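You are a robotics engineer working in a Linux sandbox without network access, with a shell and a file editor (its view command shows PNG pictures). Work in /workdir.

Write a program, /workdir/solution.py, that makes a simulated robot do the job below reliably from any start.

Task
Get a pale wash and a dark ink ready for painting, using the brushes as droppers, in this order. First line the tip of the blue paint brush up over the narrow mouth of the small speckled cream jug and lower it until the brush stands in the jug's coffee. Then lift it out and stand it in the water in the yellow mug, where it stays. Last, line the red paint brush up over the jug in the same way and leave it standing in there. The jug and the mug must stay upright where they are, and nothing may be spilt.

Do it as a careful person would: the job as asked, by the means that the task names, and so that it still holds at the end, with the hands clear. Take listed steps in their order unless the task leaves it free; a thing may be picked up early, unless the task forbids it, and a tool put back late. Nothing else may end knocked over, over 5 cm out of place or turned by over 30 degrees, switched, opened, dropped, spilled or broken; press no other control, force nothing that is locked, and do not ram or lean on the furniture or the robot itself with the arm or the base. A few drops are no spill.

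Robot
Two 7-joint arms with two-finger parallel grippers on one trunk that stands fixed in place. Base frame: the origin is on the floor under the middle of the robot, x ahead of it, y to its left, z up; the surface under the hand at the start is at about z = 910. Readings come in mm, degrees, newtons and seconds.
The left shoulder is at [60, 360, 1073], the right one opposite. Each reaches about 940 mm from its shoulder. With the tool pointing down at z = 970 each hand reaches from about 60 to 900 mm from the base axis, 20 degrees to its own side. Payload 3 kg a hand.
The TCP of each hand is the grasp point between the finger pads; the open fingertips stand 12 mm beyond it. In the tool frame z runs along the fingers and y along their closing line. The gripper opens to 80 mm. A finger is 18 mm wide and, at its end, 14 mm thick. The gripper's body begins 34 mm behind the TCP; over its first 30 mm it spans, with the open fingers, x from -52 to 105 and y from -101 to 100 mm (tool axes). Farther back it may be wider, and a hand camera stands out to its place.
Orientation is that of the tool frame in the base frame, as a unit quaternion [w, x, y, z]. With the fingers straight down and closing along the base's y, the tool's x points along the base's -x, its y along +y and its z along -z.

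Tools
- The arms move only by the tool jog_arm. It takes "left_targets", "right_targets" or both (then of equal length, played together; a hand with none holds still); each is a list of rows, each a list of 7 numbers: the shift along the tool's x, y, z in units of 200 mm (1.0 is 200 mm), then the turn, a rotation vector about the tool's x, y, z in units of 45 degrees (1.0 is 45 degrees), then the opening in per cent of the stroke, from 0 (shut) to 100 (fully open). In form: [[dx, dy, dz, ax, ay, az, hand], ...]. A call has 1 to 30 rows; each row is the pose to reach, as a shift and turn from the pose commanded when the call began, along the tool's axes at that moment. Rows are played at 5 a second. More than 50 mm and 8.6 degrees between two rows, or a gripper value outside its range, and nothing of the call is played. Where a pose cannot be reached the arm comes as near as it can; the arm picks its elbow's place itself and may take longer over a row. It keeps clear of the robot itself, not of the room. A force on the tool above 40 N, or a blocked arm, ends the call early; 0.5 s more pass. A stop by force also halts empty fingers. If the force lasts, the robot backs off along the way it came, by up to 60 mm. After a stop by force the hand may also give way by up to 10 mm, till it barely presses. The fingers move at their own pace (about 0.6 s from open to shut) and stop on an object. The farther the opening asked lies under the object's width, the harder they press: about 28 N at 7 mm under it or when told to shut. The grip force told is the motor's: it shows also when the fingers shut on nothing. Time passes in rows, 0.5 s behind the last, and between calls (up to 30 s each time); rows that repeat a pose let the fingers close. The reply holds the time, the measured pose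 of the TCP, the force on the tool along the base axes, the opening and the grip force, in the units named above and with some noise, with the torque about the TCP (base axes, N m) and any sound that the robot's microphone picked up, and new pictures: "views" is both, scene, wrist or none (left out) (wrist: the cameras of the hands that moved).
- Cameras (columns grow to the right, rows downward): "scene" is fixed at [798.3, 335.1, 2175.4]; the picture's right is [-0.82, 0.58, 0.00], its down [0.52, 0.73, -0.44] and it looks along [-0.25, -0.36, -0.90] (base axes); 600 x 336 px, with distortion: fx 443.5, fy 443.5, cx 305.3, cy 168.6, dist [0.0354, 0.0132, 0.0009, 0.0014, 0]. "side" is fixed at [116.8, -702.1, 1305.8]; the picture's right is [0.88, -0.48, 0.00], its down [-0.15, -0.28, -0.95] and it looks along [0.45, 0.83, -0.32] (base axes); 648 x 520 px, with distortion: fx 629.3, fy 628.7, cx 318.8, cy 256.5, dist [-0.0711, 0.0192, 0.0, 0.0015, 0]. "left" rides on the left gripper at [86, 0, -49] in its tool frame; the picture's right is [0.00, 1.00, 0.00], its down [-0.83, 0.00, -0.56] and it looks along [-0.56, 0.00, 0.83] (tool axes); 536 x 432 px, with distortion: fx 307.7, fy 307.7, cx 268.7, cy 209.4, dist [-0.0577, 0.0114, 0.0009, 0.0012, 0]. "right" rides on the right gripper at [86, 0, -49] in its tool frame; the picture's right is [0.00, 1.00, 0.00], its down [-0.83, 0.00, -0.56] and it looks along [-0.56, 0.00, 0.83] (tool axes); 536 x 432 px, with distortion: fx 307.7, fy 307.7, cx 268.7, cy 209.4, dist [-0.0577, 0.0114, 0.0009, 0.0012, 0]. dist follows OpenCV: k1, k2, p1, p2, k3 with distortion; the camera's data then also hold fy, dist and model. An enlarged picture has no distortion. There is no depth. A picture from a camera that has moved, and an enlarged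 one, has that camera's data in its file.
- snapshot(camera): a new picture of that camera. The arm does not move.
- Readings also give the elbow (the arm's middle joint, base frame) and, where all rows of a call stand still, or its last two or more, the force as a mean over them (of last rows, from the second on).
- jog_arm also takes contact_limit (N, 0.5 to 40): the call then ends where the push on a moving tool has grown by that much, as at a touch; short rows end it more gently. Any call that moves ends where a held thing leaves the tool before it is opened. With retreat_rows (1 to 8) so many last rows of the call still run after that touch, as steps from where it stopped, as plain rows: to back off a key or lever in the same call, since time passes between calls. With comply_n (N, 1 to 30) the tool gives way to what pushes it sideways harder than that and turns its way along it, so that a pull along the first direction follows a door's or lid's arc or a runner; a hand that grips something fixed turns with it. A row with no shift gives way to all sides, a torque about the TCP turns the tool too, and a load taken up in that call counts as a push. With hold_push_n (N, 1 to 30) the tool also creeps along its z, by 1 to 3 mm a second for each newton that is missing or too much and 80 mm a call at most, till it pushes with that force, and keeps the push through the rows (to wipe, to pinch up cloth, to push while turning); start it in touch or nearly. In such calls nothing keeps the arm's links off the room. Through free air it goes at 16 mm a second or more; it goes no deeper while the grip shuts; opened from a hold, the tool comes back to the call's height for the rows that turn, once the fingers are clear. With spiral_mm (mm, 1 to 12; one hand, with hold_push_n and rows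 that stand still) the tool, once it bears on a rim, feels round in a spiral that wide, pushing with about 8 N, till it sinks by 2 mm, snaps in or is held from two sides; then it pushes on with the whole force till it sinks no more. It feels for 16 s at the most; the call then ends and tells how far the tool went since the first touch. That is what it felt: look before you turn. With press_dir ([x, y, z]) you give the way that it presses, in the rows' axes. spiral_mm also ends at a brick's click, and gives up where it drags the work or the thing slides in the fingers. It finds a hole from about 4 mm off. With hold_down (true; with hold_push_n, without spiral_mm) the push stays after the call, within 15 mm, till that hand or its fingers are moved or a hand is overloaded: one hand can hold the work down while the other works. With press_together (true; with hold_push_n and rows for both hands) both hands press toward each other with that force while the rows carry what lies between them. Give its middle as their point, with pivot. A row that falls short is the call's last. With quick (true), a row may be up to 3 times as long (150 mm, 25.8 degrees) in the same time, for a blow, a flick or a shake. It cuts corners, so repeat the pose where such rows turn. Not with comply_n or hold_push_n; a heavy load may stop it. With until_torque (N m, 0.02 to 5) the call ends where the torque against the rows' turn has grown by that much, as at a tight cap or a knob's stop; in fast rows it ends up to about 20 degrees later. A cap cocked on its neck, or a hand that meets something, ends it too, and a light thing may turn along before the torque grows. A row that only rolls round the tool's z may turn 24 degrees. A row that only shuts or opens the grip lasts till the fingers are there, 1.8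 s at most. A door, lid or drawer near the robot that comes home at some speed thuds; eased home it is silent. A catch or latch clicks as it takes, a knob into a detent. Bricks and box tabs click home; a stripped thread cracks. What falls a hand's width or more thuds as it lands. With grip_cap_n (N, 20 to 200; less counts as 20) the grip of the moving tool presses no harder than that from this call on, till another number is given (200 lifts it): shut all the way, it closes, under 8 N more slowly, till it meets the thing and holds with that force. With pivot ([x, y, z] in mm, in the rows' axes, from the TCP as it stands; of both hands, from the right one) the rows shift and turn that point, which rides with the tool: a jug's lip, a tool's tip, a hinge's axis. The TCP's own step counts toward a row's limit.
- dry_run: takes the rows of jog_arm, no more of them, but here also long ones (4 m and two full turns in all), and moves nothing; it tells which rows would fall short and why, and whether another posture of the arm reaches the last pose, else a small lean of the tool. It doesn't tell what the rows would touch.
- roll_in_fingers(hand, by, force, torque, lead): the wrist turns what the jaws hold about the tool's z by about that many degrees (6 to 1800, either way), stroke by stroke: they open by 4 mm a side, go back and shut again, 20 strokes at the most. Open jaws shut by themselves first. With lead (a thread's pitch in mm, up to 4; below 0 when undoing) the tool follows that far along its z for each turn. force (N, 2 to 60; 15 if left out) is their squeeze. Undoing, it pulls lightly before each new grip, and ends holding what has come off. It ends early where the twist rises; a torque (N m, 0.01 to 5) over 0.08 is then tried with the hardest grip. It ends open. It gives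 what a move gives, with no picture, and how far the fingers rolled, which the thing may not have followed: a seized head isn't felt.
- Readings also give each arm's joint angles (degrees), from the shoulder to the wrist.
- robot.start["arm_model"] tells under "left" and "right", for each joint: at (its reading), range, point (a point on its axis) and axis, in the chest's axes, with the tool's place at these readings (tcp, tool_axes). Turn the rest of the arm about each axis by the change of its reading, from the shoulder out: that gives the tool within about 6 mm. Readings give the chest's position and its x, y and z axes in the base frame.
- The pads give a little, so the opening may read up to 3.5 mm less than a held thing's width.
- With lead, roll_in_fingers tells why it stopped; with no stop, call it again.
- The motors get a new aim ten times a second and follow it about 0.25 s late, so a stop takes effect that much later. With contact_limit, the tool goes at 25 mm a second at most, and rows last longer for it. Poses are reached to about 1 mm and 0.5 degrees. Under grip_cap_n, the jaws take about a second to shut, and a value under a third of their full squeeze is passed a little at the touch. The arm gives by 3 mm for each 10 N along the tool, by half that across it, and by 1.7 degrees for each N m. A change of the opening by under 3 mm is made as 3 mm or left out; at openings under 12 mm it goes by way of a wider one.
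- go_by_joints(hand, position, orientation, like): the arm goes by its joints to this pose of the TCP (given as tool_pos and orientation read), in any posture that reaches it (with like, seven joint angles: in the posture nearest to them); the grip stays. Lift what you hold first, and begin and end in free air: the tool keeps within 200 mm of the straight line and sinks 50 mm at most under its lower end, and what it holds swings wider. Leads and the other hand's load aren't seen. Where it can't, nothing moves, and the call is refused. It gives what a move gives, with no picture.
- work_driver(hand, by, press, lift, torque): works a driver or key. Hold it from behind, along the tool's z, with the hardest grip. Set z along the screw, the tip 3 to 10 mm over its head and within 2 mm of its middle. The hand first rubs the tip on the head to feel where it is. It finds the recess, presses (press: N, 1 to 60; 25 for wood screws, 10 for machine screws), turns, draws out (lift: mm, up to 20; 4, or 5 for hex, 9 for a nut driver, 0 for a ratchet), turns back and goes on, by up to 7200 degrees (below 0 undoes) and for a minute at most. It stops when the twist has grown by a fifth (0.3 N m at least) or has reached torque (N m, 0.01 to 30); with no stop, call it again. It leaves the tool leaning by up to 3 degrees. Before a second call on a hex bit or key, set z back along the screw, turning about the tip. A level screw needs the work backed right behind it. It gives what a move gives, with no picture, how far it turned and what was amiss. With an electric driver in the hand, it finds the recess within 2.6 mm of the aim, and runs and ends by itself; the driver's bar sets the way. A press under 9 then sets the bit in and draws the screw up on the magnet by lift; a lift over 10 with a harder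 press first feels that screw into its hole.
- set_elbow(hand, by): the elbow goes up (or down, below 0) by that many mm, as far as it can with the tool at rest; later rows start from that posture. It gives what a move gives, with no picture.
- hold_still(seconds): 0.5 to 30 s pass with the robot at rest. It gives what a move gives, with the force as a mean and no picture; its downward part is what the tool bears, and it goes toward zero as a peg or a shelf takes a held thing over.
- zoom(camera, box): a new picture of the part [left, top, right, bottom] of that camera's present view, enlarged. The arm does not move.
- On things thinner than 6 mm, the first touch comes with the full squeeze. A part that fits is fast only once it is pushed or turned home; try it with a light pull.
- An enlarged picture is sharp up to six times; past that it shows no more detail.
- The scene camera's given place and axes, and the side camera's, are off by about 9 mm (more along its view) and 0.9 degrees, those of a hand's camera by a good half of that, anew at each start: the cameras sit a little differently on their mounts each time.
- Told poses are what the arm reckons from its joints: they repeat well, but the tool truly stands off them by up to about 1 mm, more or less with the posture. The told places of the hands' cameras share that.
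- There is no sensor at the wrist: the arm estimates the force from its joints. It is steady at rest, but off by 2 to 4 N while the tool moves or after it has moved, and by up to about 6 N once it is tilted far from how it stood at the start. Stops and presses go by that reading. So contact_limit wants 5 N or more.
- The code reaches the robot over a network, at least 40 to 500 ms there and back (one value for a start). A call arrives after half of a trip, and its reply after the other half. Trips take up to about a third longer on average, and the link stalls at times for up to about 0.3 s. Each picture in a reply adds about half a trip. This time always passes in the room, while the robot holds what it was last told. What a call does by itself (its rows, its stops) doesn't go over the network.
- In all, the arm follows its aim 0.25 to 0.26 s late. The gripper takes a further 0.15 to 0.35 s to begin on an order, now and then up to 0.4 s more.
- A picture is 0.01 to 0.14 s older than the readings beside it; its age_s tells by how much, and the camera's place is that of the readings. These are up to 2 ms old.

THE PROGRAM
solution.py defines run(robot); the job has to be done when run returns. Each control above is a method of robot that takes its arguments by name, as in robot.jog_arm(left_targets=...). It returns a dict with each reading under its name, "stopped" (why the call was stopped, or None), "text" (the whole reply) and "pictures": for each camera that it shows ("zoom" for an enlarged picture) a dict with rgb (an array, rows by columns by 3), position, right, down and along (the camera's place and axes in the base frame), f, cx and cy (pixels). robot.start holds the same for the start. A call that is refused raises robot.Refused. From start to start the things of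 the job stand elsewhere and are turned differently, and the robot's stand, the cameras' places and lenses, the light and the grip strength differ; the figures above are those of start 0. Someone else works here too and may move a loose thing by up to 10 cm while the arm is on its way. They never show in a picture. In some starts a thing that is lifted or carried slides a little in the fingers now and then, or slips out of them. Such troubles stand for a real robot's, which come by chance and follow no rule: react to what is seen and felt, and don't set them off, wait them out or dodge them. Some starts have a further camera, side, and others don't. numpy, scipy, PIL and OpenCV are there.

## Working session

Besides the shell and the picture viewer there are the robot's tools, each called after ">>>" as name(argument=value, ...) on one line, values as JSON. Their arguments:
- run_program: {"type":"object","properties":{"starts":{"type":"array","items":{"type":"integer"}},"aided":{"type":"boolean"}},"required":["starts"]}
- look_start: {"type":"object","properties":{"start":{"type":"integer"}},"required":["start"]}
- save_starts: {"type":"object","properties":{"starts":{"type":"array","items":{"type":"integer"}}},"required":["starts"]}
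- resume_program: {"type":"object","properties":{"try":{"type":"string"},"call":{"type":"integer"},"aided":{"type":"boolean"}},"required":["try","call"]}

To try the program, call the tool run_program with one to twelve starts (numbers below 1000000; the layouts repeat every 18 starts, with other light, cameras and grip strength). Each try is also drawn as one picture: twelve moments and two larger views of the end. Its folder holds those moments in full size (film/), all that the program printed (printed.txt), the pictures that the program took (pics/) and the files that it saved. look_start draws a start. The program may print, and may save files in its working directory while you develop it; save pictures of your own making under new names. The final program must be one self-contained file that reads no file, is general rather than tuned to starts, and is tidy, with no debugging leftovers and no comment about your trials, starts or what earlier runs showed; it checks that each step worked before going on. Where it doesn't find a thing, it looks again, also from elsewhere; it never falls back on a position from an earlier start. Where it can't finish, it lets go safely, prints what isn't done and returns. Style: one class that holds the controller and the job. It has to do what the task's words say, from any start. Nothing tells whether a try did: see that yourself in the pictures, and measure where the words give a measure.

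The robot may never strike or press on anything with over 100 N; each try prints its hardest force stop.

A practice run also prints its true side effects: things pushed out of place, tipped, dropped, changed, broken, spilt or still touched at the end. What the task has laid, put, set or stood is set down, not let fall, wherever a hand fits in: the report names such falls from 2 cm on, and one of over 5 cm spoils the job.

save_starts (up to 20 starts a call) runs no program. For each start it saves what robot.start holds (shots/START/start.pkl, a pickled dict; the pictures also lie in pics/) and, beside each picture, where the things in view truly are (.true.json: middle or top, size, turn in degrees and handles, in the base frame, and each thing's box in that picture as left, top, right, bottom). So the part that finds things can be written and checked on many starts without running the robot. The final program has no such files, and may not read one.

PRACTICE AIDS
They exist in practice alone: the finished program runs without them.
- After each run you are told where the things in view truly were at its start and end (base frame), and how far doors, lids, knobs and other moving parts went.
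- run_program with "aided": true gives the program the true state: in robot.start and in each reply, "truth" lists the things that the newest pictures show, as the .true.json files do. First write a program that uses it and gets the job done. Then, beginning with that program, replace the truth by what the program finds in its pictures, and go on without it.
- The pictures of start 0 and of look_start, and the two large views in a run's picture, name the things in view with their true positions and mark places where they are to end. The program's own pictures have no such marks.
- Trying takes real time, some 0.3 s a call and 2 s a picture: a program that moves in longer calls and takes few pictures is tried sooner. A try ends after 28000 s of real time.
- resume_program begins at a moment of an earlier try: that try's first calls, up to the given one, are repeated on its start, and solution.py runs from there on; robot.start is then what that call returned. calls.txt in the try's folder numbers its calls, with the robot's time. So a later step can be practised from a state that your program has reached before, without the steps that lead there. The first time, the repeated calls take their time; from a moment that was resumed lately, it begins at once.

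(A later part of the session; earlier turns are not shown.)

View /tmp/m_scene0.png

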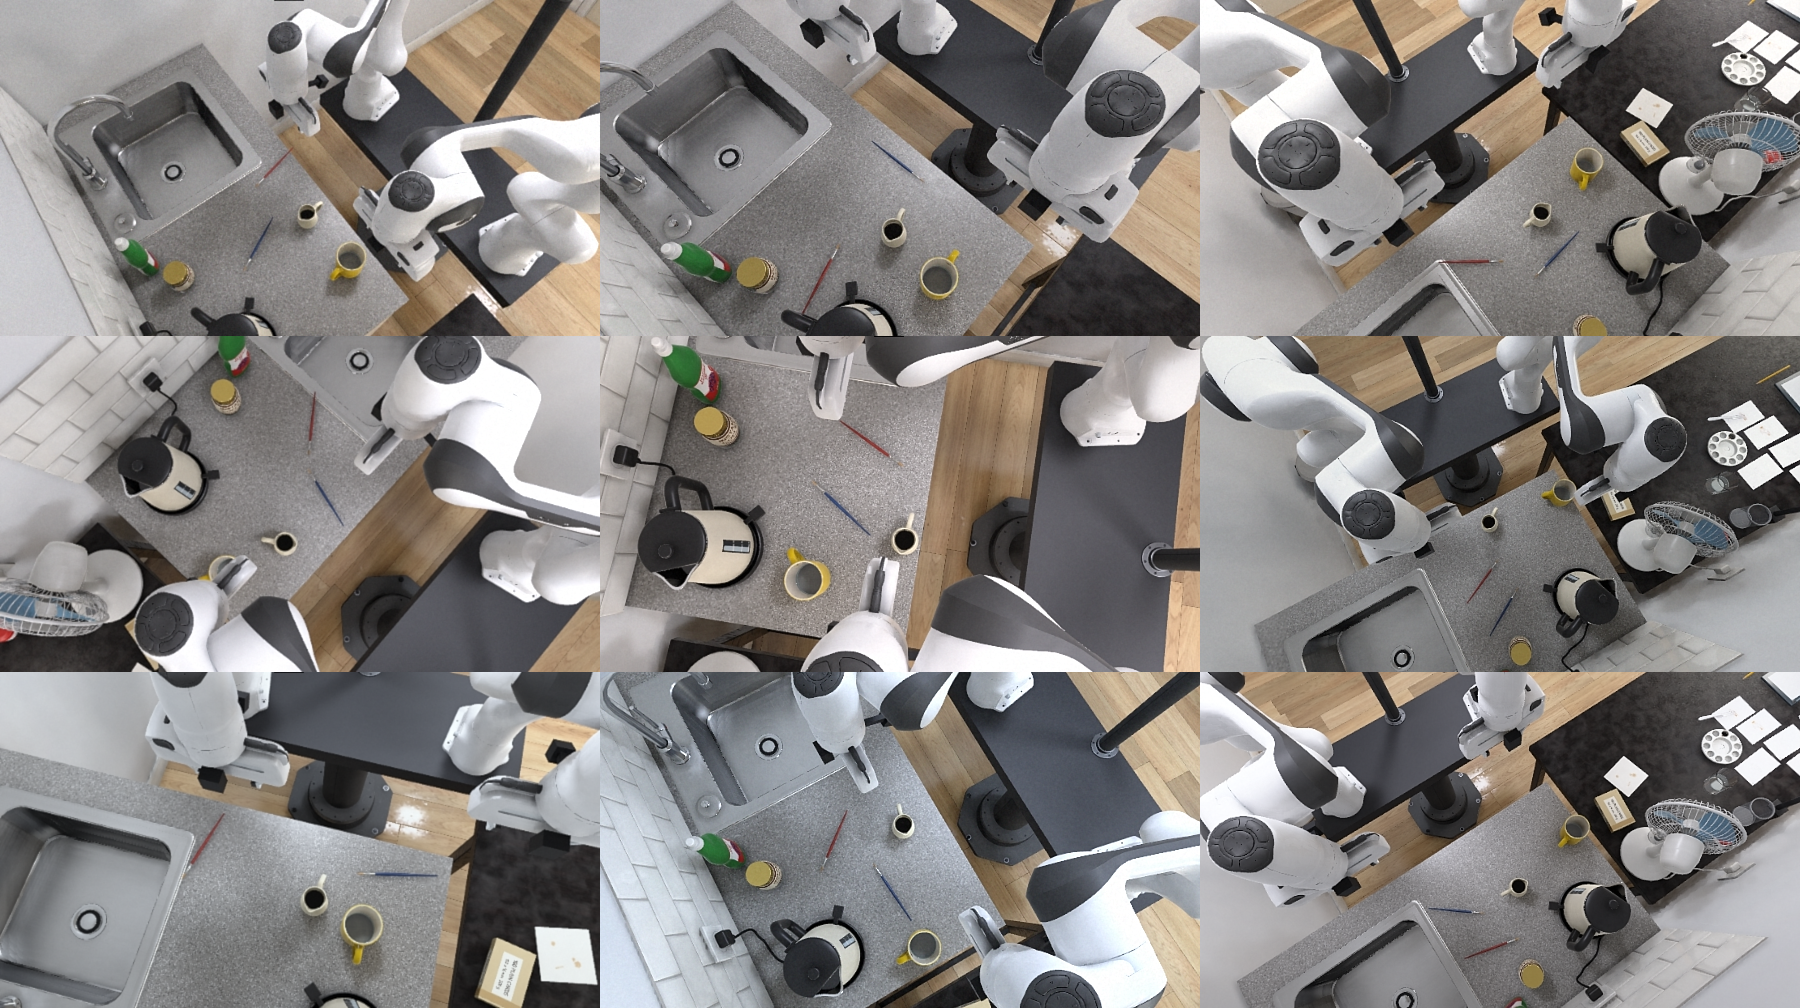

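View /tmp/m_right0.png

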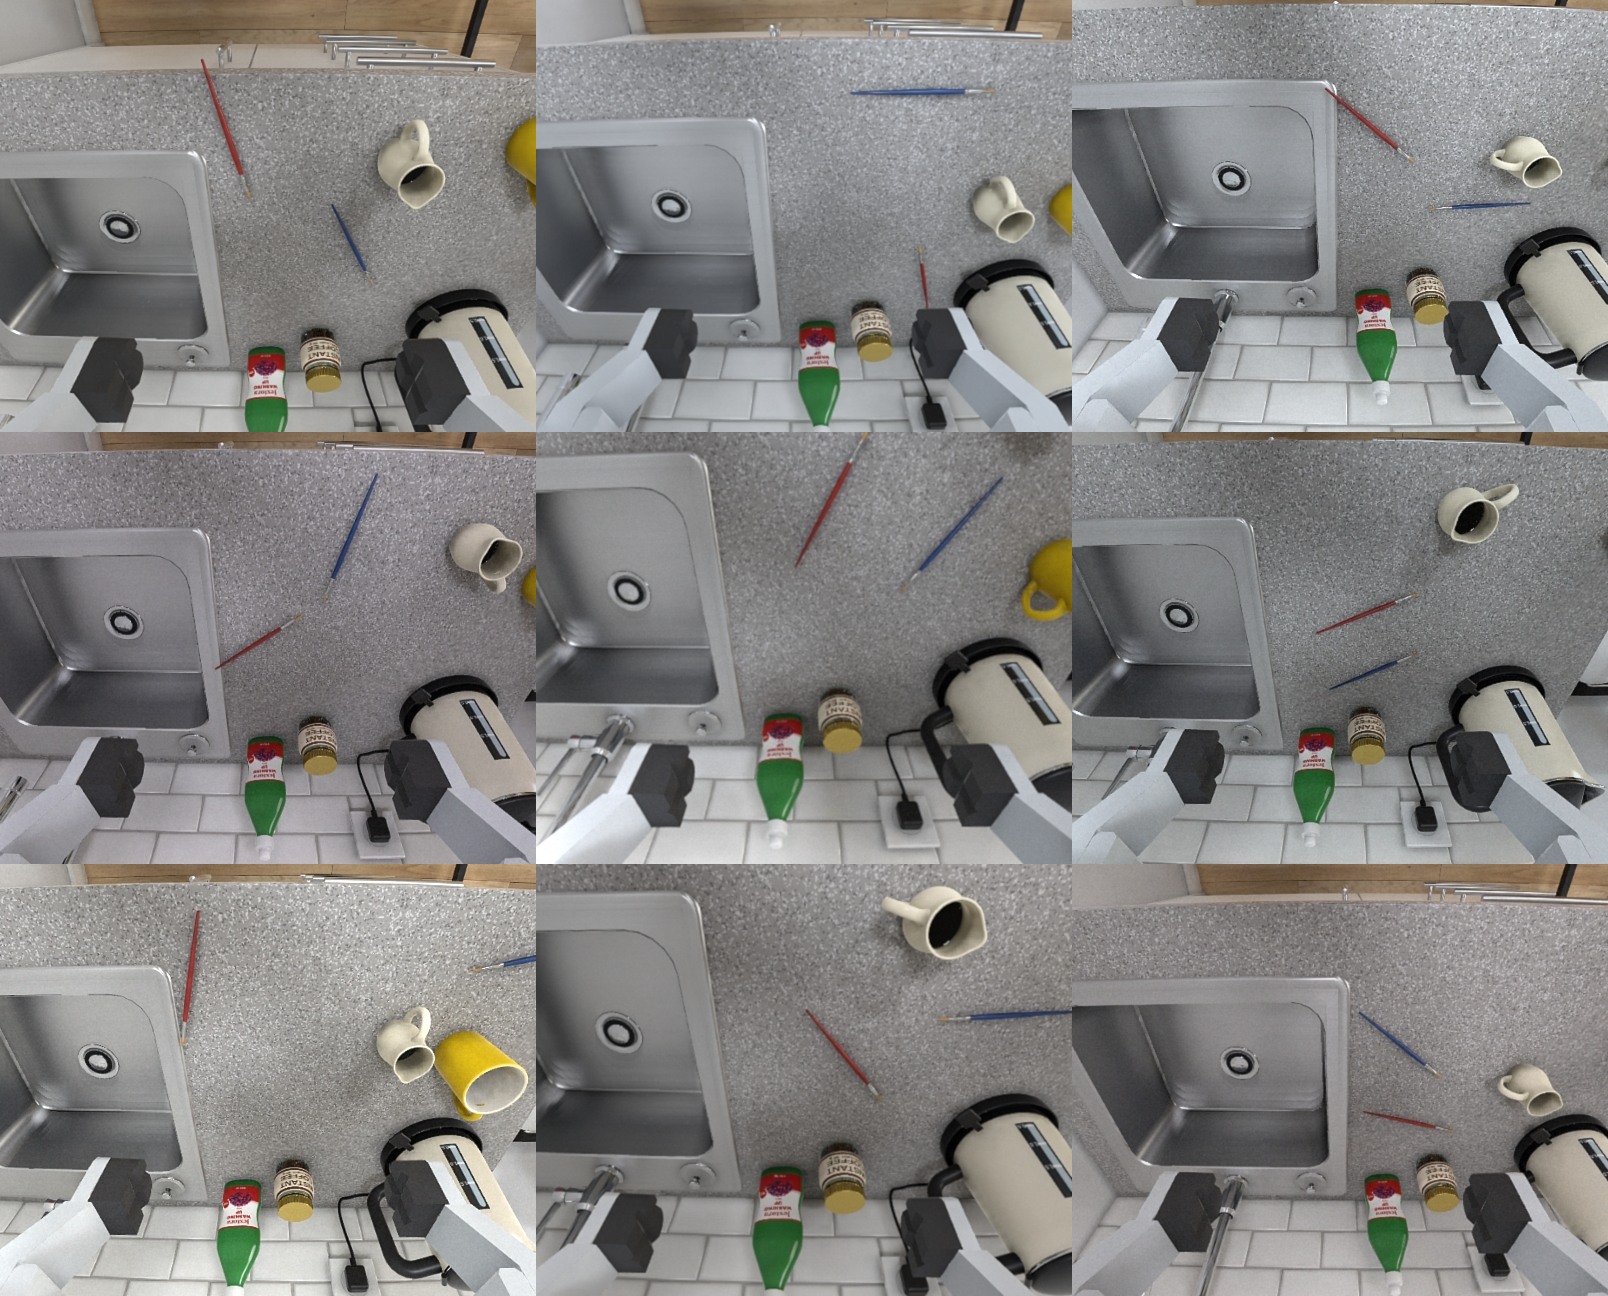

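View /tmp/m_scene1.png

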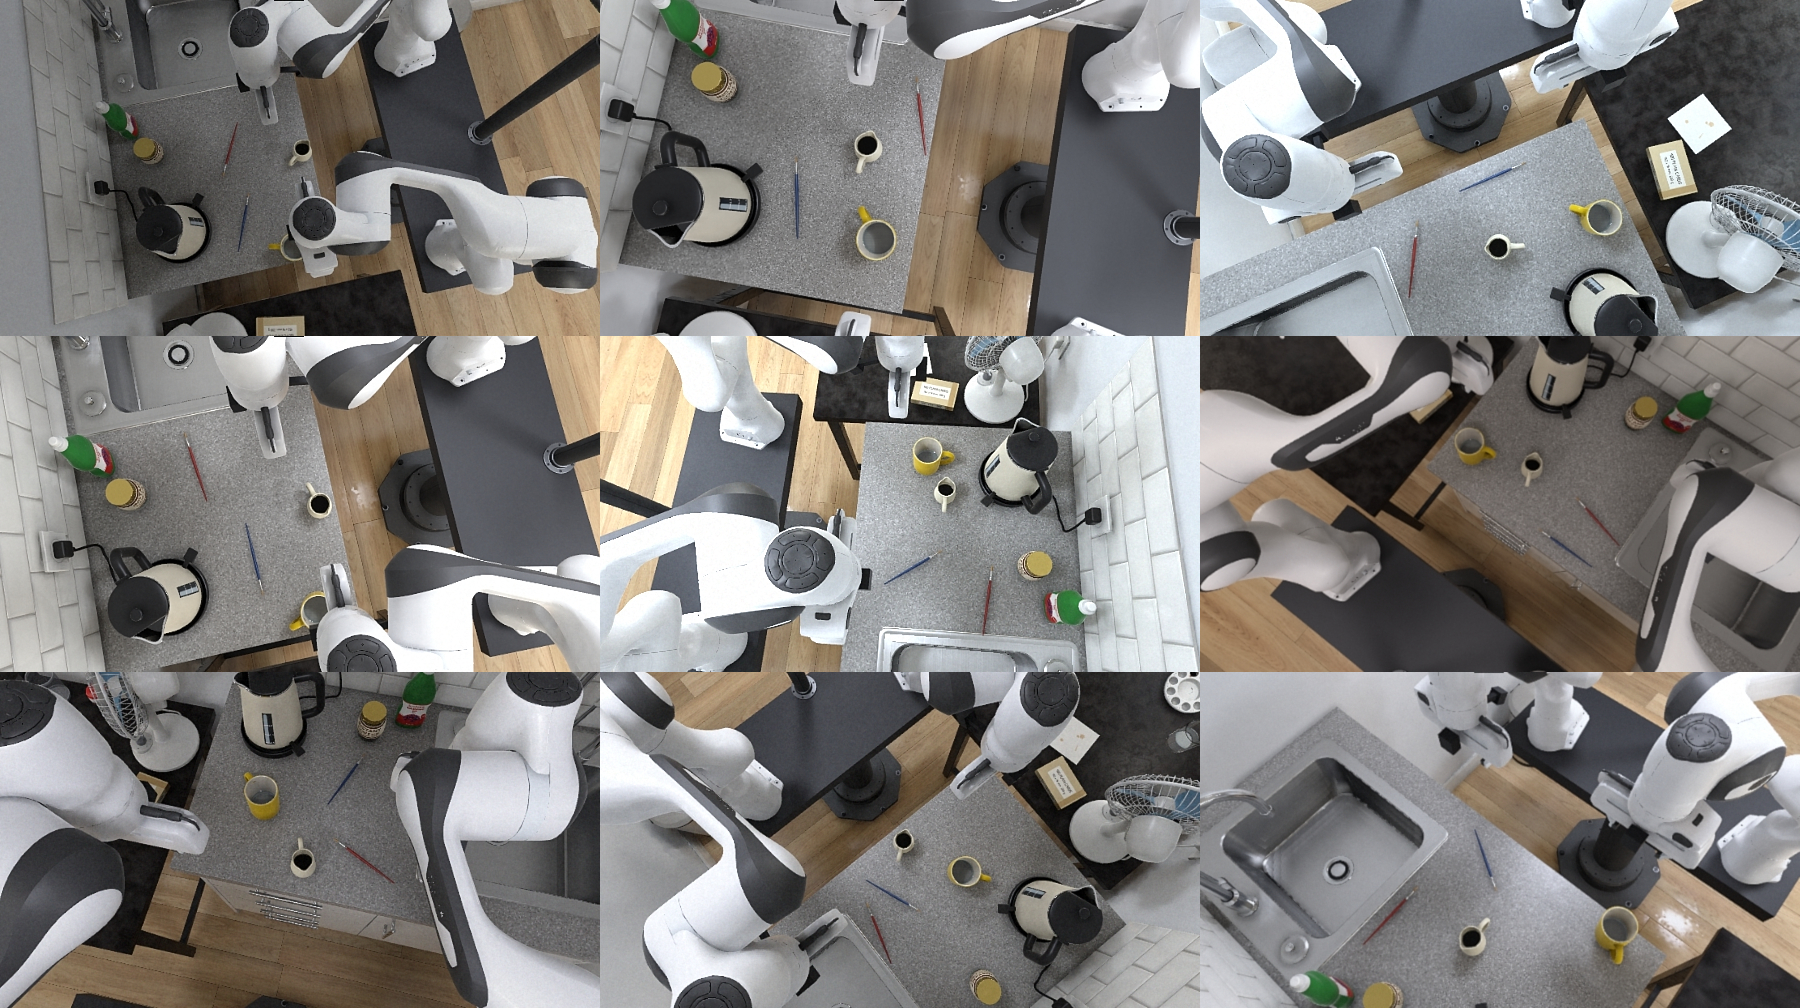

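>>> look_start(start=1)

```text
time_s: 0.0
left_tool_pos: [515.5, 291.4, 1270.1]
left_orientation: [0.0, 0.0, 1.0, 0.0]
left_force: [0.0, 0.0, 0.0]
left_wrist_torque: [0.0, 0.0, 0.0]
left_gripper_width: 80.1
left_gripper_force: 0.0
left_joint angles: [3.5, -16.8, 4.2, 107.5, 1.2, 89.3, 7.5]
left_elbow: [46.8, 355.1, 1399.0]
right_tool_pos: [508.9, -182.6, 1251.9]
right_orientation: [0.0, 0.0, 1.0, 0.001]
right_force: [0.0, 0.0, 0.0]
right_wrist_torque: [0.0, 0.0, 0.0]
right_gripper_width: 80.1
right_gripper_force: 0.0
right_joint angles: [12.2, -13.7, 8.1, 107.0, 1.9, 86.6, 19.9]
right_elbow: [62.0, -348.0, 1398.9]
chest position: [0.2, -0.0, 1073.2]
chest axes: [[1.0, -0.0002, 0.0], [0.0002, 1.0, 0.0], [0.0, 0.0, 1.0]]
pictures: runs/002_start1/pics/000_scene.png, runs/002_start1/pics/000_right.png, runs/002_start1/pics/000_left.png, runs/002_start1/pics/000_side.png
```

```bash
cd /workdir; python3 -c "
from PIL import Image
ims=[Image.open(f'shots/{s}/pics/000_side.png') for s in [1,5,9,11,13,16]]
w=max(i.width for i in ims);h=max(i.height for i in ims)
M=Image.new('RGB',(w*3,h*2))
for k,i in enumerate(ims): M.paste(i,(k%3*w,k//3*h))
M.save(f'/tmp/m_side.png')
"; python3 -c "
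import cv2,scipy,numpy;print(cv2.__version__,scipy.__version__,numpy.__version__)"; pip list 2>/dev/null | head -40
```

```text
4.12.0 1.16.1 2.3.5
```

View /tmp/m_side.png

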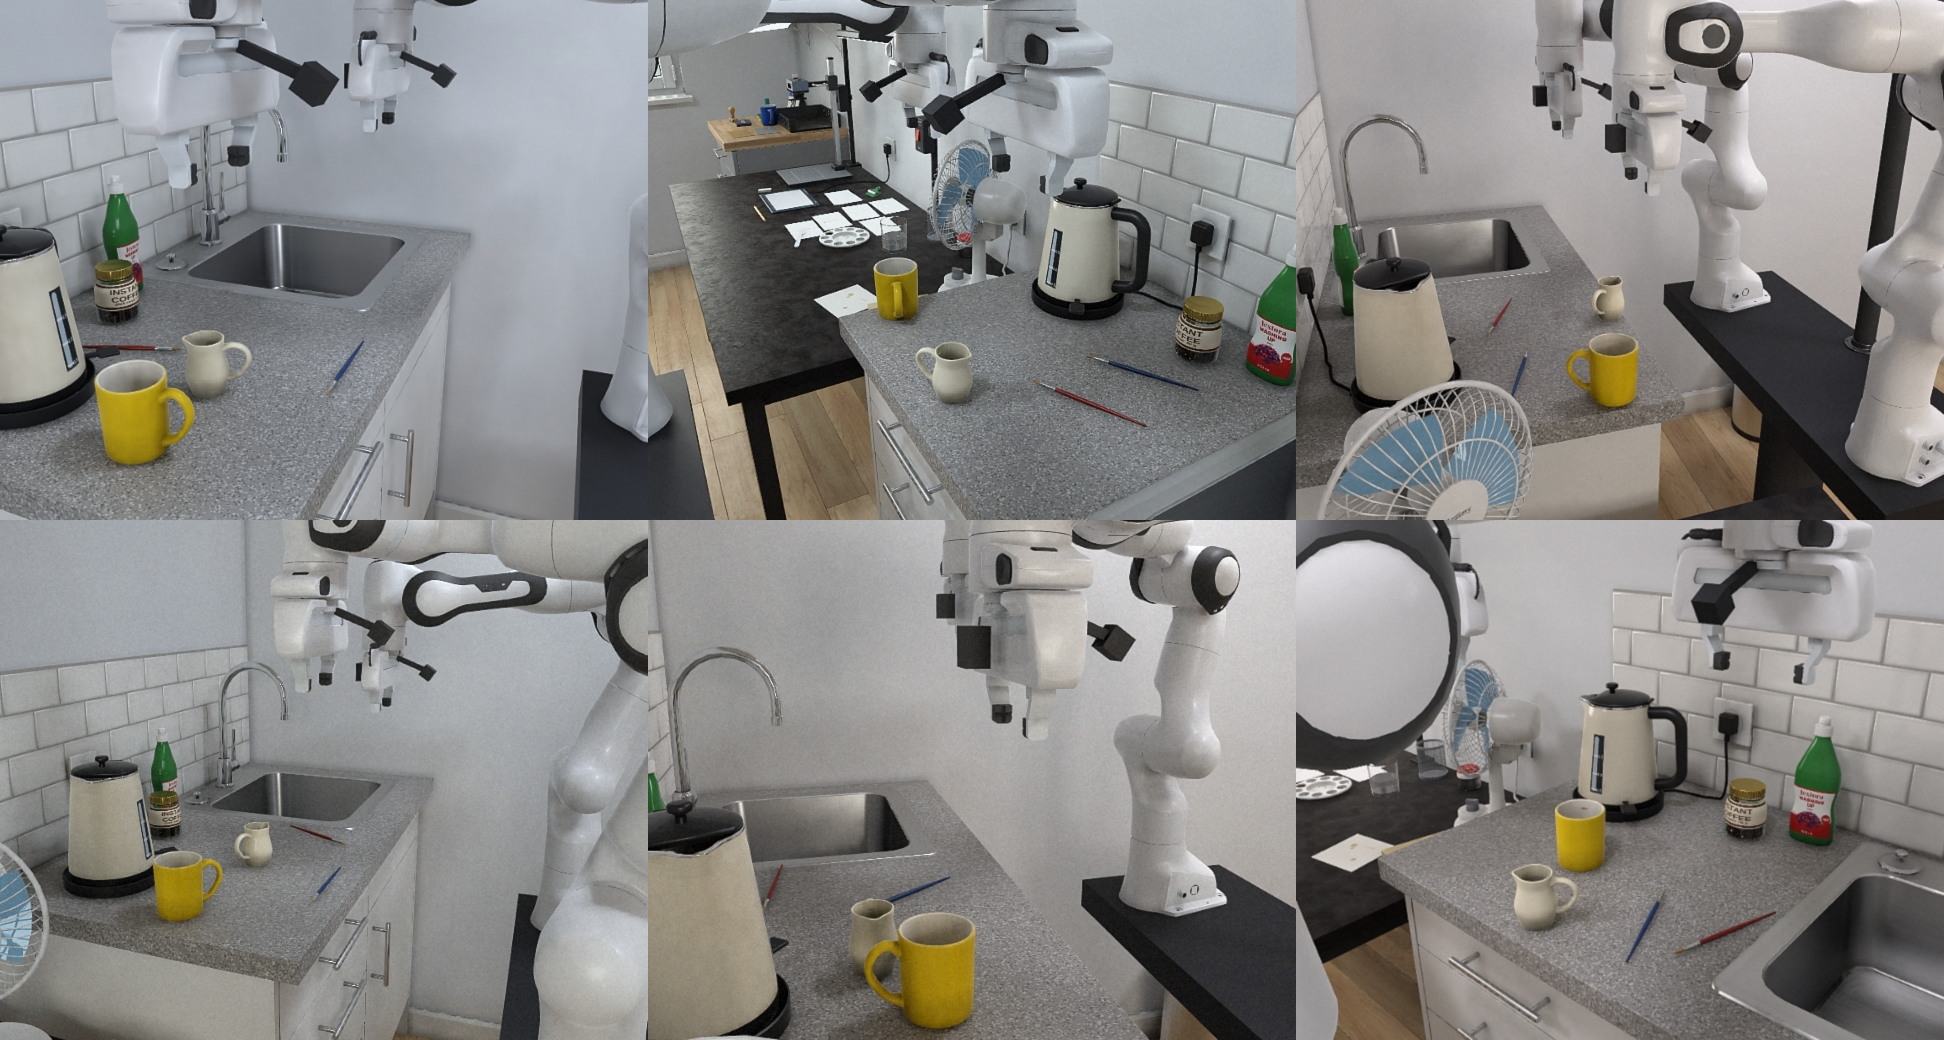

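```bash
mkdir -p /workdir/dev; cd /workdir; cat > dev/kin0.py <<'E'
import pickle,numpy as np
from scipy.spatial.transform import Rotation as Rot
np.set_printoptions(precision=2,suppress=True)
for s in (0,7):
  d=pickle.load(open(f'shots/{s}/start.pkl','rb'))
  for side in ('left','right'):
    m=d['arm_model'][side]
    P=np.array(m['point']);A=np.array(m['axis']);q=np.radians(m['at']);t=np.array(m['tcp']);T=np.array(m['tool_axes']).T
    for j in range(7):
        R=Rot.from_rotvec(-q[j]*A[j]/np.linalg.norm(A[j])).as_matrix();p=P[j].copy()
        P[j+1:]=(P[j+1:]-p)@R.T+p;A[j+1:]=A[j+1:]@R.T;t=R@(t-p)+p;T=R@T
    print(side);print(np.c_[P,A]);print(t);print(T)
E
python3 dev/kin0.py | head -60
```

```text
left
[[ 60.   360.     0.     0.     0.    -1.  ]
 [ 60.   360.     0.     0.     1.     0.  ]
 [ 60.03 360.03 316.01  -0.    -0.    -1.  ]
 [142.52 359.96 315.96   0.     1.     0.  ]
 [ 60.02 360.02 699.95  -0.    -0.    -1.  ]
 [ 60.02 360.02 699.95   0.     1.     0.  ]
 [-27.95 360.06 806.98  -0.     0.    -1.  ]]
[-27.9  360.04 906.98]
[[ 1.  0.  0.]
 [-0.  1. -0.]
 [-0.  0.  1.]]
right
[[  60.   -360.      0.      0.      0.      1.  ]
 [  60.   -360.      0.      0.      1.      0.  ]
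 [  59.94 -360.    316.02   -0.     -0.      1.  ]
 [ 142.45 -360.03  316.      0.      1.      0.  ]
 [  59.87 -360.02  700.04   -0.     -0.      1.  ]
 [  59.87 -360.02  700.04    0.      1.      0.  ]
 [ -28.12 -360.02  807.08   -0.      0.      1.  ]]
[ -28.07 -360.05  907.08]
[[ 1.  0. -0.]
 [-0.  1.  0.]
 [ 0. -0.  1.]]
left
[[ 60.   360.     0.     0.     0.    -1.  ]
 [ 60.   360.     0.    -0.     1.     0.  ]
 [ 60.04 360.02 315.97  -0.    -0.    -1.  ]
 [142.52 360.03 315.98   0.     1.     0.  ]
 [ 60.1  359.98 700.01  -0.     0.    -1.  ]
 [ 60.1  359.98 700.01  -0.     1.     0.  ]
 [-27.89 360.01 806.97  -0.     0.    -1.  ]]
[-27.85 360.02 906.97]
[[ 1.  0.  0.]
 [-0.  1. -0.]
 [-0.  0.  1.]]
right
[[  60.   -360.      0.      0.      0.      1.  ]
 [  60.   -360.      0.      0.      1.      0.  ]
 [  60.01 -360.01  316.     -0.     -0.      1.  ]
 [ 142.49 -360.06  316.03    0.      1.      0.  ]
 [  60.09 -359.99  700.06    0.     -0.      1.  ]
 [  60.09 -359.99  700.06    0.      1.      0.  ]
 [ -27.86 -359.95  807.07    0.     -0.      1.  ]]
[ -27.84 -359.94  907.07]
[[ 1.  0.  0.]
 [-0.  1. -0.]
 [-0.  0.  1.]]
```

```bash
cd /workdir; cat > dev/kin.py <<'E'
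import numpy as np, cv2, pickle, time
from scipy.spatial.transform import Rotation as Rot
np.set_printoptions(precision=1,suppress=True,linewidth=160)
SH={'left':np.array([60.,360,1073]),'right':np.array([60.,-360,1073])}
SG={'left':np.array([-1,1,-1,1,-1,1,-1.]),'right':np.ones(7)}
LO=np.array([-164,-99,-164,6,-164,-33,-209.]);HI=np.array([164,99,164,174,164,179,119.])
def ry(a):
    a=np.asarray(a,float);c,s,z,o=np.cos(a),np.sin(a),0*a,0*a+1
    return np.stack([c,z,s,z,o,z,-s,z,c],-1).reshape(a.shape+(3,3))
def rz(a):
    a=np.asarray(a,float);c,s,z,o=np.cos(a),np.sin(a),0*a,0*a+1
    return np.stack([c,-s,z,s,c,z,z,z,o],-1).reshape(a.shape+(3,3))
UP=np.array([82.5,0,316]);FO=np.array([-82.5,0,384]);HA=np.array([-88,0,207.])
def fk(side,q):
    a=np.radians(q)*SG[side]
    R3=rz(a[...,0])@ry(a[...,1])@rz(a[...,2]);E=SH[side]+R3@UP
    R4=R3@ry(a[...,3]);W=E+R4@FO
    R6=R4@rz(a[...,4])@ry(a[...,5]);p=W+R6@HA
    return p,R6@rz(a[...,6]),E,W
def ik(side,p,R,step=3):
    q7=np.arange(LO[6],HI[6],step);a7=np.radians(q7)*SG[side][6]
    R6=R@rz(-a7);v=p-R6@HA-SH[side]
    l1,l2=np.linalg.norm(UP),np.linalg.norm(FO)
    with np.errstate(invalid='ignore'):
        a4=np.arctan2(UP[0],UP[2])-np.arctan2(FO[0],FO[2])+np.arccos(((v*v).sum(-1)-l1*l1-l2*l2)/(2*l1*l2))
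        v4=ry(-a4)@UP+FO;v6=np.einsum('nij,ni->nj',R6,v)
        s=np.arcsin(-v6[:,1]/v4[:,0]);out=[]
        for a5 in (s,np.pi-s):
            a6=np.arctan2(v4[:,0]*np.cos(a5),v4[:,2])-np.arctan2(v6[:,0],v6[:,2])
            R3=R6@ry(-a6)@rz(-a5)@ry(-a4)
            for k in (1,-1):
                a2=k*np.arccos(R3[:,2,2]);a1=np.arctan2(k*R3[:,1,2],k*R3[:,0,2]);a3=np.arctan2(k*R3[:,2,1],-k*R3[:,2,0])
                out.append(np.stack([a1,a2,a3,a4,a5,a6,a7],-1))
        q=np.degrees(np.concatenate(out))*SG[side];mid=(LO+HI)/2
        q=(q-mid+180)%360-180+mid
        return q[((q>LO)&(q<HI)).all(1)]
def frame(z,x):
    z=np.array(z,float);z/=np.linalg.norm(z);x=np.array(x,float);x=x-z*(x@z);x/=np.linalg.norm(x)
    return np.c_[x,np.cross(z,x),z]
def quat(R):
    x,y,z,w=Rot.from_matrix(R).as_quat();return [float(w),float(x),float(y),float(z)]
def rot(q): return Rot.from_quat([q[1],q[2],q[3],q[0]]).as_matrix()
CAMP=np.array([86,0,-49.]);CAMR=np.array([[0,1,0],[-.8262,0,-.5634],[-.5634,0,.8262]]).T
def tool_for_cam(c,target,down):
    al=np.array(target,float)-c;al/=np.linalg.norm(al);d=np.array(down,float);d=d-al*(d@al);d/=np.linalg.norm(d)
    R=np.c_[np.cross(d,al),d,al]@CAMR.T
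    return np.array(c,float)-R@CAMP,R
class P:
    def __init__(s,robot): s.r=robot;s.last=dict(robot.start);s.log=[]
    def upd(s,r):
        s.last.update({k:v for k,v in r.items() if k!='pictures'});return r
    def q(s,side): return np.array(s.last[side+'_joint angles'])
    def pose(s,side): return np.array(s.last[side+'_tool_pos']),rot(s.last[side+'_orientation'])
    def go(s,side,p,R,like=None):
        Q=ik(side,np.array(p,float),R,1);ref=s.q(side) if like is None else np.array(like,float)
        if not len(Q): print('no ik',p);return False
        marg=np.minimum(Q-LO,HI-Q).min(1)
        q=Q[np.argmin(np.linalg.norm(Q-ref,axis=1)+5*np.maximum(0,15-marg))]
        t=s.last['time_s'];q0=s.q(side)
        try: r=s.upd(s.r.go_by_joints(hand=side,position=[float(v) for v in p],orientation=quat(R),like=q.tolist()))
        except s.r.Refused as e: print('refused',side,p,q,e);return False
        pp,RR=s.pose(side)
        print('go',side,'dq',np.abs(q-q0).max().round(),'dt',round(r['time_s']-t,2),'want',q,'got-want',s.q(side)-q,'err',pp-p,np.degrees(Rot.from_matrix(RR@R.T).magnitude()).round(2),'fk',fk(side,s.q(side))[0]-pp,r['stopped'])
        return True
    def line(s,side,p,R,grip,step=25,**kw):
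        p0,R0=s.pose(side);d=R0.T@(np.array(p)-p0);w=Rot.from_matrix(R0.T@R).as_rotvec(degrees=True)
        n=int(max(1,np.ceil(np.linalg.norm(d)/step),np.ceil(np.linalg.norm(w)/6)));t=s.last['time_s'];q0=s.q(side)
        rows=[[*(d*k/n/200).tolist(),*(w*k/n/45).tolist(),grip] for k in range(1,n+1)]
        r=s.upd(s.r.jog_arm(**{side+'_targets':rows},views='none',**kw));pp,RR=s.pose(side)
        print('line',side,n,'dt',round(r['time_s']-t,2),q0,'->',s.q(side),'err',pp-p,r['stopped'],'F',r[side+'_force'],'w',r[side+'_gripper_width'],r[side+'_gripper_force']);return r
    def snap(s,cam,tag,box=None):
        t=s.last['time_s']
        r=s.r.snapshot(camera=cam) if box is None else s.r.zoom(camera=cam,box=[int(b) for b in box])
        s.upd(r);pic=r['pictures'][cam if box is None else 'zoom']
        s.log.append((tag,cam,pic,{k:v for k,v in s.last.items() if k not in('pictures','arm_model')}))
        pickle.dump(s.log,open('log.pkl','wb'));return r
E
cat dev/kin.py > solution.py; cat >> solution.py <<'E'
def run(robot):
    s=P(robot)
    r=s.snap('scene','scene');print(r['text']);print(r.keys())
    jug=np.array([545,-44,950.])
    # top views
    s.go('left',[450,350,1300],frame([0,0,-1],[-1,0,0]))
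    p,R=tool_for_cam([545,-44,1130],jug,[1,0,0]);s.go('right',p,R)
    s.snap('right','jugtop');r=s.snap('right','jugtopz',[168,129,368,289]);print(r['text'],{k:(v.shape if k=='rgb' else v) for k,v in r['pictures']['zoom'].items()})
    p,R=tool_for_cam([524,132,1150],[524,132,910],[1,0,0]);s.go('right',p,R)
    s.snap('right','mugtopz',[168,129,368,289])
    p,R=tool_for_cam([521,-255,1150],[521,-255,910],[.26,-.96,0]);s.go('right',p,R)
    s.snap('right','red');s.snap('right','redz',[128,109,408,309]);s.snap('right','redz1',[128,159,268,259]);s.snap('right','redz2',[268,159,408,259])
    s.go('right',[560,-300,1200],frame([0,1,-.3],[0,0,1]))
    p,R=tool_for_cam([560,-260,1090],jug,[0,0,-1]);s.go('right',p,R)
    s.snap('right','jugside');s.snap('right','jugsidez',[188,139,348,279])
    s.go('right',[520,-250,1250],frame([0,0,-1],[-1,0,0]))
    # look at right hand
    c=np.array([520,150,1290.]);p,R=tool_for_cam(c,[520,-250,1330],[0,0,-1]);print(p)
    s.go('left',p+[0,100,50],frame([0,-1,-1],[0,0,1]))
    s.go('left',p,R);s.snap('left','hand');s.snap('left','handz',[118,69,418,329])
    s.line('right',[520,-250,1250],frame([0,0,-1],[0,1,0]),100);s.snap('left','handz2',[118,69,418,329])
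    s.line('right',[520,-250,1250],frame([0,0,-1],[0,1,0]),10);s.snap('left','handz3',[218,219,318,309]);s.snap('right','closed')
    s.line('right',[520,-250,1250],frame([0,0,-1],[-1,0,0]),10);s.snap('left','handz4',[218,219,318,309])
    # elbow drift
    s.go('right',[520,-250,1240],frame([0,0,-1],[-1,0,0]),like=s.q('right')+[30,0,-30,0,0,0,0])
    s.line('right',[520,-250,1140],frame([0,0,-1],[-1,0,0]),50)
    s.line('right',[520,-250,1240],frame([0,0,-1],[-1,0,0]),50)
    s.line('right',[520,-250,1240],frame([0,0,-1],[-1,0,0]),100)
    print(robot.dry_run(right_targets=[[0,0,0,0,0,4,100],[-3,0,0,0,0,0,100]]))
    s.go('left',[450,350,1300],frame([0,0,-1],[-1,0,0]))
    for d in (-200,-100,0,110,150):
        q=s.q('left');q[6]=d;p,R,_,_=fk('left',q)
        try:
            r=s.upd(robot.go_by_joints(hand='left',position=p.tolist(),orientation=quat(R),like=q.tolist()));print(d,s.q('left'))
        except robot.Refused as e: print(d,e)
    print(r['text'])
E
python3 - <<'E'
import sys;sys.path.insert(0,'/workdir/dev')
from kin import *
d=pickle.load(open('/workdir/shots/0/start.pkl','rb'))
for side in SH:
    q=np.array(d[side+'_joint angles']);p,R,E,W=fk(side,q);print(p,d[side+'_tool_pos'],E,d[side+'_elbow'])
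    Q=ik(side,p,R,1);print(len(Q),Q[np.argmin(np.abs(Q-q).sum(1))],q,np.abs(fk(side,Q)[0]-p).max())
E
```

```text
[ 502.5  197.3 1252.4] [502.4, 196.7, 1252.4] [  50.8  347.8 1399.2] [51.1, 348.1, 1399.1]
228 [  8.6 -15.7   9.8 108.8   2.6  86.7  18. ] [  9.1 -15.7   9.4 108.8   2.5  86.7  18.1] 6.821210263296962e-13
[ 471.7 -204.5 1231.2] [471.7, -204.3, 1231.3] [  17.3 -353.9 1396.7] [17.1, -354.0, 1397.1]
241 [ 10.6 -21.6   8.2 117.5   3.1  84.   18. ] [  9.5 -21.7   9.1 117.5   3.4  84.   17.7] 6.821210263296962e-13
```

>>> run_program(starts=[0], aided=true)

```text
start 0: the program ran to its end; ended at 64 s after 38 calls; force stops 0; side effects: none; picture: runs/003_start0/film.png
truly, at the start (base frame, mm): paint brush middle [700.0, -73.0, 913.0], turned -151.0 degrees; small coffee jug middle [529.0, -46.0, 950.0], turned -174.0 degrees; mug middle [542.0, 134.0, 957.0], turned 8.0 degrees; paint brush middle [521.0, -255.0, 913.0], turned -165.0 degrees; kettle lid middle [886.0, 144.0, 1125.0], turned to -0.0 degrees (shut 0.0, open 82.0)
truly, at the end (base frame, mm): paint brush middle [700.0, -73.0, 913.0], turned -151.0 degrees; small coffee jug middle [529.0, -46.0, 950.0], turned -174.0 degrees; mug middle [542.0, 134.0, 957.0], turned 8.0 degrees; paint brush middle [521.0, -255.0, 913.0], turned -165.0 degrees
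truly, parts that move: kettle lid turns from 0 (shut) to 82 (open) degrees: -0 at the start, -0 to -0 on the way, -0 at the end; kettle switch turns from 0 (shut) to 14 (open) degrees: 0 at the start, 0 to 0 on the way, 0 at the end; top sink unit drawer slides from 0 (shut) to 475 (open) mm: 0 at the start, 0 to 0 on the way, 0 at the end; second sink unit drawer slides from 0 (shut) to 475 (open) mm: 0 at the start, 0 to 0 on the way, 0 at the end; tap spout turns from 0 (shut) to 60 (open) degrees: 0 at the start, 0 to 0 on the way, 0 at the end
 -26.3 110.5  -7.9  85.4  19.9] err [ 0.2  0.3 -0.2] None F [1.0, -0.7, -0.5] w 80.1 0.1
{'stopped': None, 'text': 'right hand would fall short: row 1, 2 (row 1: joint 2, 7 at its end (1 is at the shoulder); short by 0.0 mm and 15.0 degrees; no clear posture reaches the last pose from here)', 'right hand would fall short': 'row 1, 2 (row 1: joint 2, 7 at its end (1 is at the shoulder); short by 0.0 mm and 15.0 degrees; no clear posture reaches the last pose from here)', 'truth': [{'name': 'paint brush', 'centre': [700.0, -73.0, 913.0], 'size': [185.0, 7.0, 7.0], 'yaw': -151.0, 'tilt': 1, 'foot_top_z': [908.0, 919.0]}, {'name': 'small coffee jug', 'centre': [529.0, -46.0, 950.0], 'size': [92.0, 60.0, 80.0], 'yaw': -174.0, 'tilt': 0, 'foot_top_z': [910.0, 990.0], 'handles': [[486.0, -50.0, 961.0]]}, {'name': 'mug', 'centre': [542.0, 134.0, 957.0], 'size': [116.0, 78.0, 95.0], 'yaw': 8.0, 'tilt': 0, 'foot_top_z': [910.0, 1005.0], 'handles': [[595.0, 141.0, 965.0]]}, {'name': 'paint brush', 'centre': [521.0, -255.0, 913.0], 'size': [185.0, 7.0, 7.0], 'yaw': -165.0, 'tilt': 1, 'foot_top_z': [908.0, 919.0]}, {'name': 'kettle lid', 'centre': [886.0, 144.0, 1125.0], 'handles': [[879.0, 159.0, 1148.0]], 'moves': 'turns', 'axis': [0.94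, 0.34, 0.0], 'pivot': [905.0, 89.0, 1125.0], 'now': -0.0, 'shut_open': [0.0, 82.0]}], 'pictures': {}}
go left dq 88.0 dt 3.4 want [  8.8 -27.7  -5.2 112.6  -2.4  95.1   4. ] got-want [-1.6  0.1  1.  -0.2  0.7  0.1 -0.6] err [0.1 0.3 0.5] 0.28 fk [-0.1  0.1  0. ] None
-200 [   9.4  -27.7   -5.7  112.5   -2.5   95.1 -199.4]
-100 [   9.2  -27.7   -5.5  112.5   -2.6   95.1 -100.2]
0 [  7.1 -27.7  -4.  112.6  -2.   95.   -0.6]
110 [  6.7 -27.8  -3.7 112.7  -2.   94.9 109.9]
150 [-66.7 -44.5  40.6 110.9  27.7 103.6 118.6]
time_s: 63.6
left_tool_pos: [450.1, 351.1, 1299.7]
left_orientation: [-0.005, 0.958, -0.288, 0.0]
left_force: [0.0, -0.5, 1.9]
left_wrist_torque: [0.04, -0.14, 0.1]
left_gripper_width: 80.1
left_gripper_force: 0.0
left_joint angles: [-66.7, -44.5, 40.6, 110.9, 27.7, 103.6, 118.6]
left_elbow: [40.0, 176.2, 1342.0]
right_tool_pos: [520.2, -249.7, 1240.1]
right_orientation: [0.0, -0.003, 1.0, -0.002]
right_force: [0.5, -0.9, -1.3]
right_wrist_torque: [0.17, 0.15, -0.17]
right_gripper_width: 80.1
right_gripper_force: 0.0
right_joint angles: [44.8, -17.5, -26.3, 110.5, -7.9, 85.5, 19.9]
right_elbow: [68.0, -403.0, 1397.1]
chest position: [0.2, -0.1, 1073.0]
chest axes: [[1.0, 0.0, -0.0001], [0.0, 1.0, 0.0], [0.0001, 0.0, 1.0]]
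```

```bash
cd /workdir/runs/003_start0; ls . pics; cut -c1-260 printed.txt | head -64; python3 - <<'E'
import pickle,cv2,numpy as np
L=pickle.load(open('log.pkl','rb'))
for t,c,p,s in L: print(t,c,p['rgb'].shape,p['f'],p['cx'],p['cy'],p.get('dist'))
def mont(tags,name,cols=3):
    ims=[p['rgb'] for t,c,p,s in L if t in tags]
    h=max(i.shape[0] for i in ims);w=max(i.shape[1] for i in ims)
    M=np.zeros((h*((len(ims)+cols-1)//cols),w*cols,3),np.uint8)
    for k,i in enumerate(ims): M[k//cols*h:k//cols*h+i.shape[0],k%cols*w:k%cols*w+i.shape[1]]=i
    cv2.imwrite(name,M[...,::-1])
mont(['jugtopz','mugtopz','redz1','redz2','jugsidez','red'],'/tmp/a.png')
mont(['hand','handz','handz2','handz3','handz4','closed'],'/tmp/b.png')
E
```

```text
.:
calls.txt
film
film.png
log.pkl
pics
printed.txt
solution.py

pics:
000_left.json
000_left.png
000_right.json
000_right.png
000_scene.json
000_scene.png
000_side.json
000_side.png
001_scene.json
001_scene.png
004_right.json
004_right.png
005_zoom.json
005_zoom.png
006_zoom.json
006_zoom.png
009_right.json
009_right.png
010_zoom.json
010_zoom.png
011_zoom.json
011_zoom.png
012_zoom.json
012_zoom.png
016_right.json
016_right.png
017_zoom.json
017_zoom.png
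022_left.json
022_left.png
023_zoom.json
023_zoom.png
026_zoom.json
026_zoom.png
028_zoom.json
028_zoom.png
029_right.json
029_right.png
032_zoom.json
032_zoom.png
taken
dict_keys(['stopped', 'text', 'taken', 'truth', 'pictures'])
go left dq 15.0 dt 1.7 want [  5.9 -27.6  -3.2 112.6  -1.5  95.    3. ] got-want [-0.4 -0.2  0.2  0.1  0.3 -0.2 -0.3] err [-0.2  0.7  0.5] 0.43 fk [ 0.2 -0.  -0.1] None
go right dq 58.0 dt 2.6 want [ 17.3  36.   12.1  70.5   9.1 104.4  29. ] got-want [-1.3  0.4  2.  -0.2 -0.8  0.1  0.5] err [ 0.3 -0.1 -0.3] 0.31 fk [-0.2  0.3 -0.2] None
2.65 times; it has an f, cx and cy of its own {'position': array([ 545.2,  -42.9, 1130.4]), 'right': array([0., 1., 0.]), 'down': array([ 1., -0., -0.]), 'along': array([-0.,  0., -1.]), 'f': 815.8, 'cx': 270.2, 'cy': 218.1, 'age_s': 0.03, 'rgb': (434, 536, 3)
no ik [ 567.4  132.  1061.1]
go right dq 57.0 dt 4.1 want [  6.6  -5.2 -10.4 127.5  32.9  73.   57. ] got-want [-4.6  0.   4.5 -0.   0.3  0.1 -0.1] err [-0.3 -0.3  0.5] 0.22 fk [ 0.3 -0.  -0.4] None
go right dq 33.0 dt 3.7 want [ 11.8  -4.6 -27.4 120.   66.3  95.2  61. ] got-want [-2.7 -0.1  2.7  0.1  0.1 -0.1 -0.1] err [-0.1  0.   0.5] 0.18 fk [-0.2  0.3  0.1] None
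go right dq 28.0 dt 1.8 want [ 24.1  22.8 -33.7 126.4  88.1 107.8  33. ] got-want [-1.9 -0.4  2.  -0.2 -0.5 -0.6  0. ] err [0.5 0.  0.5] 0.23 fk [ 0.  -0.4 -0.1] None
go right dq 89.0 dt 4.1 want [ 21.4 -15.4  -6.8 109.   -1.8  86.3  15. ] got-want [ 0.1 -0.1 -0.   0.1 -0.1 -0.3 -0.2] err [ 0.3 -0.2  0.3] 0.41 fk [0.1 0.4 0.1] None
[ 520.    57.2 1255.6]
go left dq 89.0 dt 3.1 want [  5.4 -17.    2.3 111.7  45.8  81.3  92. ] got-want [-1.5 -0.1  1.2  0.2  0.5  0.1 -0.3] err [ 0.4  0.1 -0.2] 0.24 fk [-0.1  0.4 -0.5] None
refused left [ 520.    57.2 1255.6] [-48.    0.8  62.9 135.5 127.8 108.5  45. ] it found no way there; nothing moved
line right 16 dt 5.6 [ 21.5 -15.5  -6.8 109.1  -1.8  86.   14.8] -> [ 10.5 -15.2   2.5 108.9   0.6  86.4 103.4] err [ 0.  -0.5 -0.1] None F [0.5, 0.2, 0.0] w 80.1 0.0
line right 1 dt 2.1 [ 10.5 -15.2   2.5 108.9   0.6  86.4 103.4] -> [ 10.7 -15.2   2.5 108.9   0.6  86.4 102.8] err [-0.2  1.   0.1] None F [-0.1, 0.5, -0.1] w 21.7 0.1
line right 15 dt 4.9 [ 10.7 -15.2   2.5 108.9   0.6  86.4 102.8] -> [ 19.2 -15.2  -4.9 108.9  -1.2  86.4  14.5] err [ 0.2 -0.2 -0.1] None F [-1.4, -0.4, -0.3] w 8.0 0.0
go right dq 29.0 dt 2.2 want [ 48.3 -18.2 -29.2 110.5  -8.8  85.5  21. ] got-want [-3.2  0.5  2.6  0.1  0.9 -0.1 -0.6] err [-0.3  0.1 -0.3] 0.28 fk [-0.  -0.1  0.2] None
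line right 4 dt 1.7 [ 45.1 -17.7 -26.6 110.6  -7.9  85.4  20.4] -> [ 43.3 -17.4 -27.  125.   -8.   70.6  19.7] err [0.2 0.  0.5] None F [0.7, 0.7, -0.7] w 39.9 0.1
line right 4 dt 1.6 [ 43.3 -17.4 -27.  125.   -8.   70.6  19.7] -> [ 44.8 -17.7 -26.3 110.7  -7.8  85.1  20.4] err [ 0.   0.  -0.1] None F [1.4, 0.6, -0.4] w 39.9 0.1
line right 1 dt 1.7 [ 44.8 -17.7 -26.3 110.7  -7.8  85.1  20.4] -> [ 44.8 -17.5 -26.3 110.5  -7.9  85.4  19.9] err [ 0.2  0.3 -0.2] None F [1.0, -0.7, -0.5] w 80.1 0.1
{'stopped': None, 'text': 'right hand would fall short: row 1, 2 (row 1: joint 2, 7 at its end (1 is at the shoulder); short by 0.0 mm and 15.0 degrees; no clear posture reaches the last pose from here)', 'right hand would fall short': 'row 1, 2 (row 1: joint 
go left dq 88.0 dt 3.4 want [  8.8 -27.7  -5.2 112.6  -2.4  95.1   4. ] got-want [-1.6  0.1  1.  -0.2  0.7  0.1 -0.6] err [0.1 0.3 0.5] 0.28 fk [-0.1  0.1  0. ] None
-200 [   9.4  -27.7   -5.7  112.5   -2.5   95.1 -199.4]
-100 [   9.2  -27.7   -5.5  112.5   -2.6   95.1 -100.2]
0 [  7.1 -27.7  -4.  112.6  -2.   95.   -0.6]
110 [  6.7 -27.8  -3.7 112.7  -2.   94.9 109.9]
150 [-66.7 -44.5  40.6 110.9  27.7 103.6 118.6]
time_s: 63.6
left_tool_pos: [450.1, 351.1, 1299.7]
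left_orientation: [-0.005, 0.958, -0.288, 0.0]
left_force: [0.0, -0.5, 1.9]
left_wrist_torque: [0.04, -0.14, 0.1]
left_gripper_width: 80.1
left_gripper_force: 0.0
left_joint angles: [-66.7, -44.5, 40.6, 110.9, 27.7, 103.6, 118.6]
left_elbow: [40.0, 176.2, 1342.0]
right_tool_pos: [520.2, -249.7, 1240.1]
right_orientation: [0.0, -0.003, 1.0, -0.002]
right_force: [0.5, -0.9, -1.3]
right_wrist_torque: [0.17, 0.15, -0.17]
right_gripper_width: 80.1
right_gripper_force: 0.0
right_joint angles: [44.8, -17.5, -26.3, 110.5, -7.9, 85.5, 19.9]
right_elbow: [68.0, -403.0, 1397.1]
chest position: [0.2, -0.1, 1073.0]
chest axes: [[1.0, 0.0, -0.0001], [0.0, 1.0, 0.0], [0.0001, 0.0, 1.0]]
scene scene (336, 600, 3) 443.5 305.3 168.6 [0.0354 0.0132 0.0009 0.0014 0.    ]
jugtop right (432, 536, 3) 307.7 268.7 209.4 [-0.0577  0.0114  0.0009  0.0012  0.    ]
jugtopz right (434, 536, 3) 815.8 270.2 218.1 None
mugtopz right (434, 536, 3) 815.8 270.2 218.1 None
red right (432, 536, 3) 307.7 268.7 209.4 [-0.0577  0.0114  0.0009  0.0012  0.    ]
redz right (434, 536, 3) 578.4 269.9 217.9 None
redz1 right (434, 536, 3) 1159.6 538.5 218.7 None
redz2 right (434, 536, 3) 1164.6 2.5 218.7 None
jugside right (432, 536, 3) 307.7 268.7 209.4 [-0.0577  0.0114  0.0009  0.0012  0.    ]
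jugsidez right (434, 536, 3) 946.2 270.5 218.4 None
hand left (432, 536, 3) 307.7 268.7 209.4 [-0.0577  0.0114  0.0009  0.0012  0.    ]
handz left (434, 536, 3) 500.7 269.7 234.9 None
handz2 left (434, 536, 3) 500.7 269.7 234.9 None
handz3 left (434, 536, 3) 1472.2 271.6 -46.0 None
closed right (432, 536, 3) 307.7 268.7 209.4 [-0.0577  0.0114  0.0009  0.0012  0.    ]
handz4 left (434, 536, 3) 1472.2 271.6 -46.0 None
```

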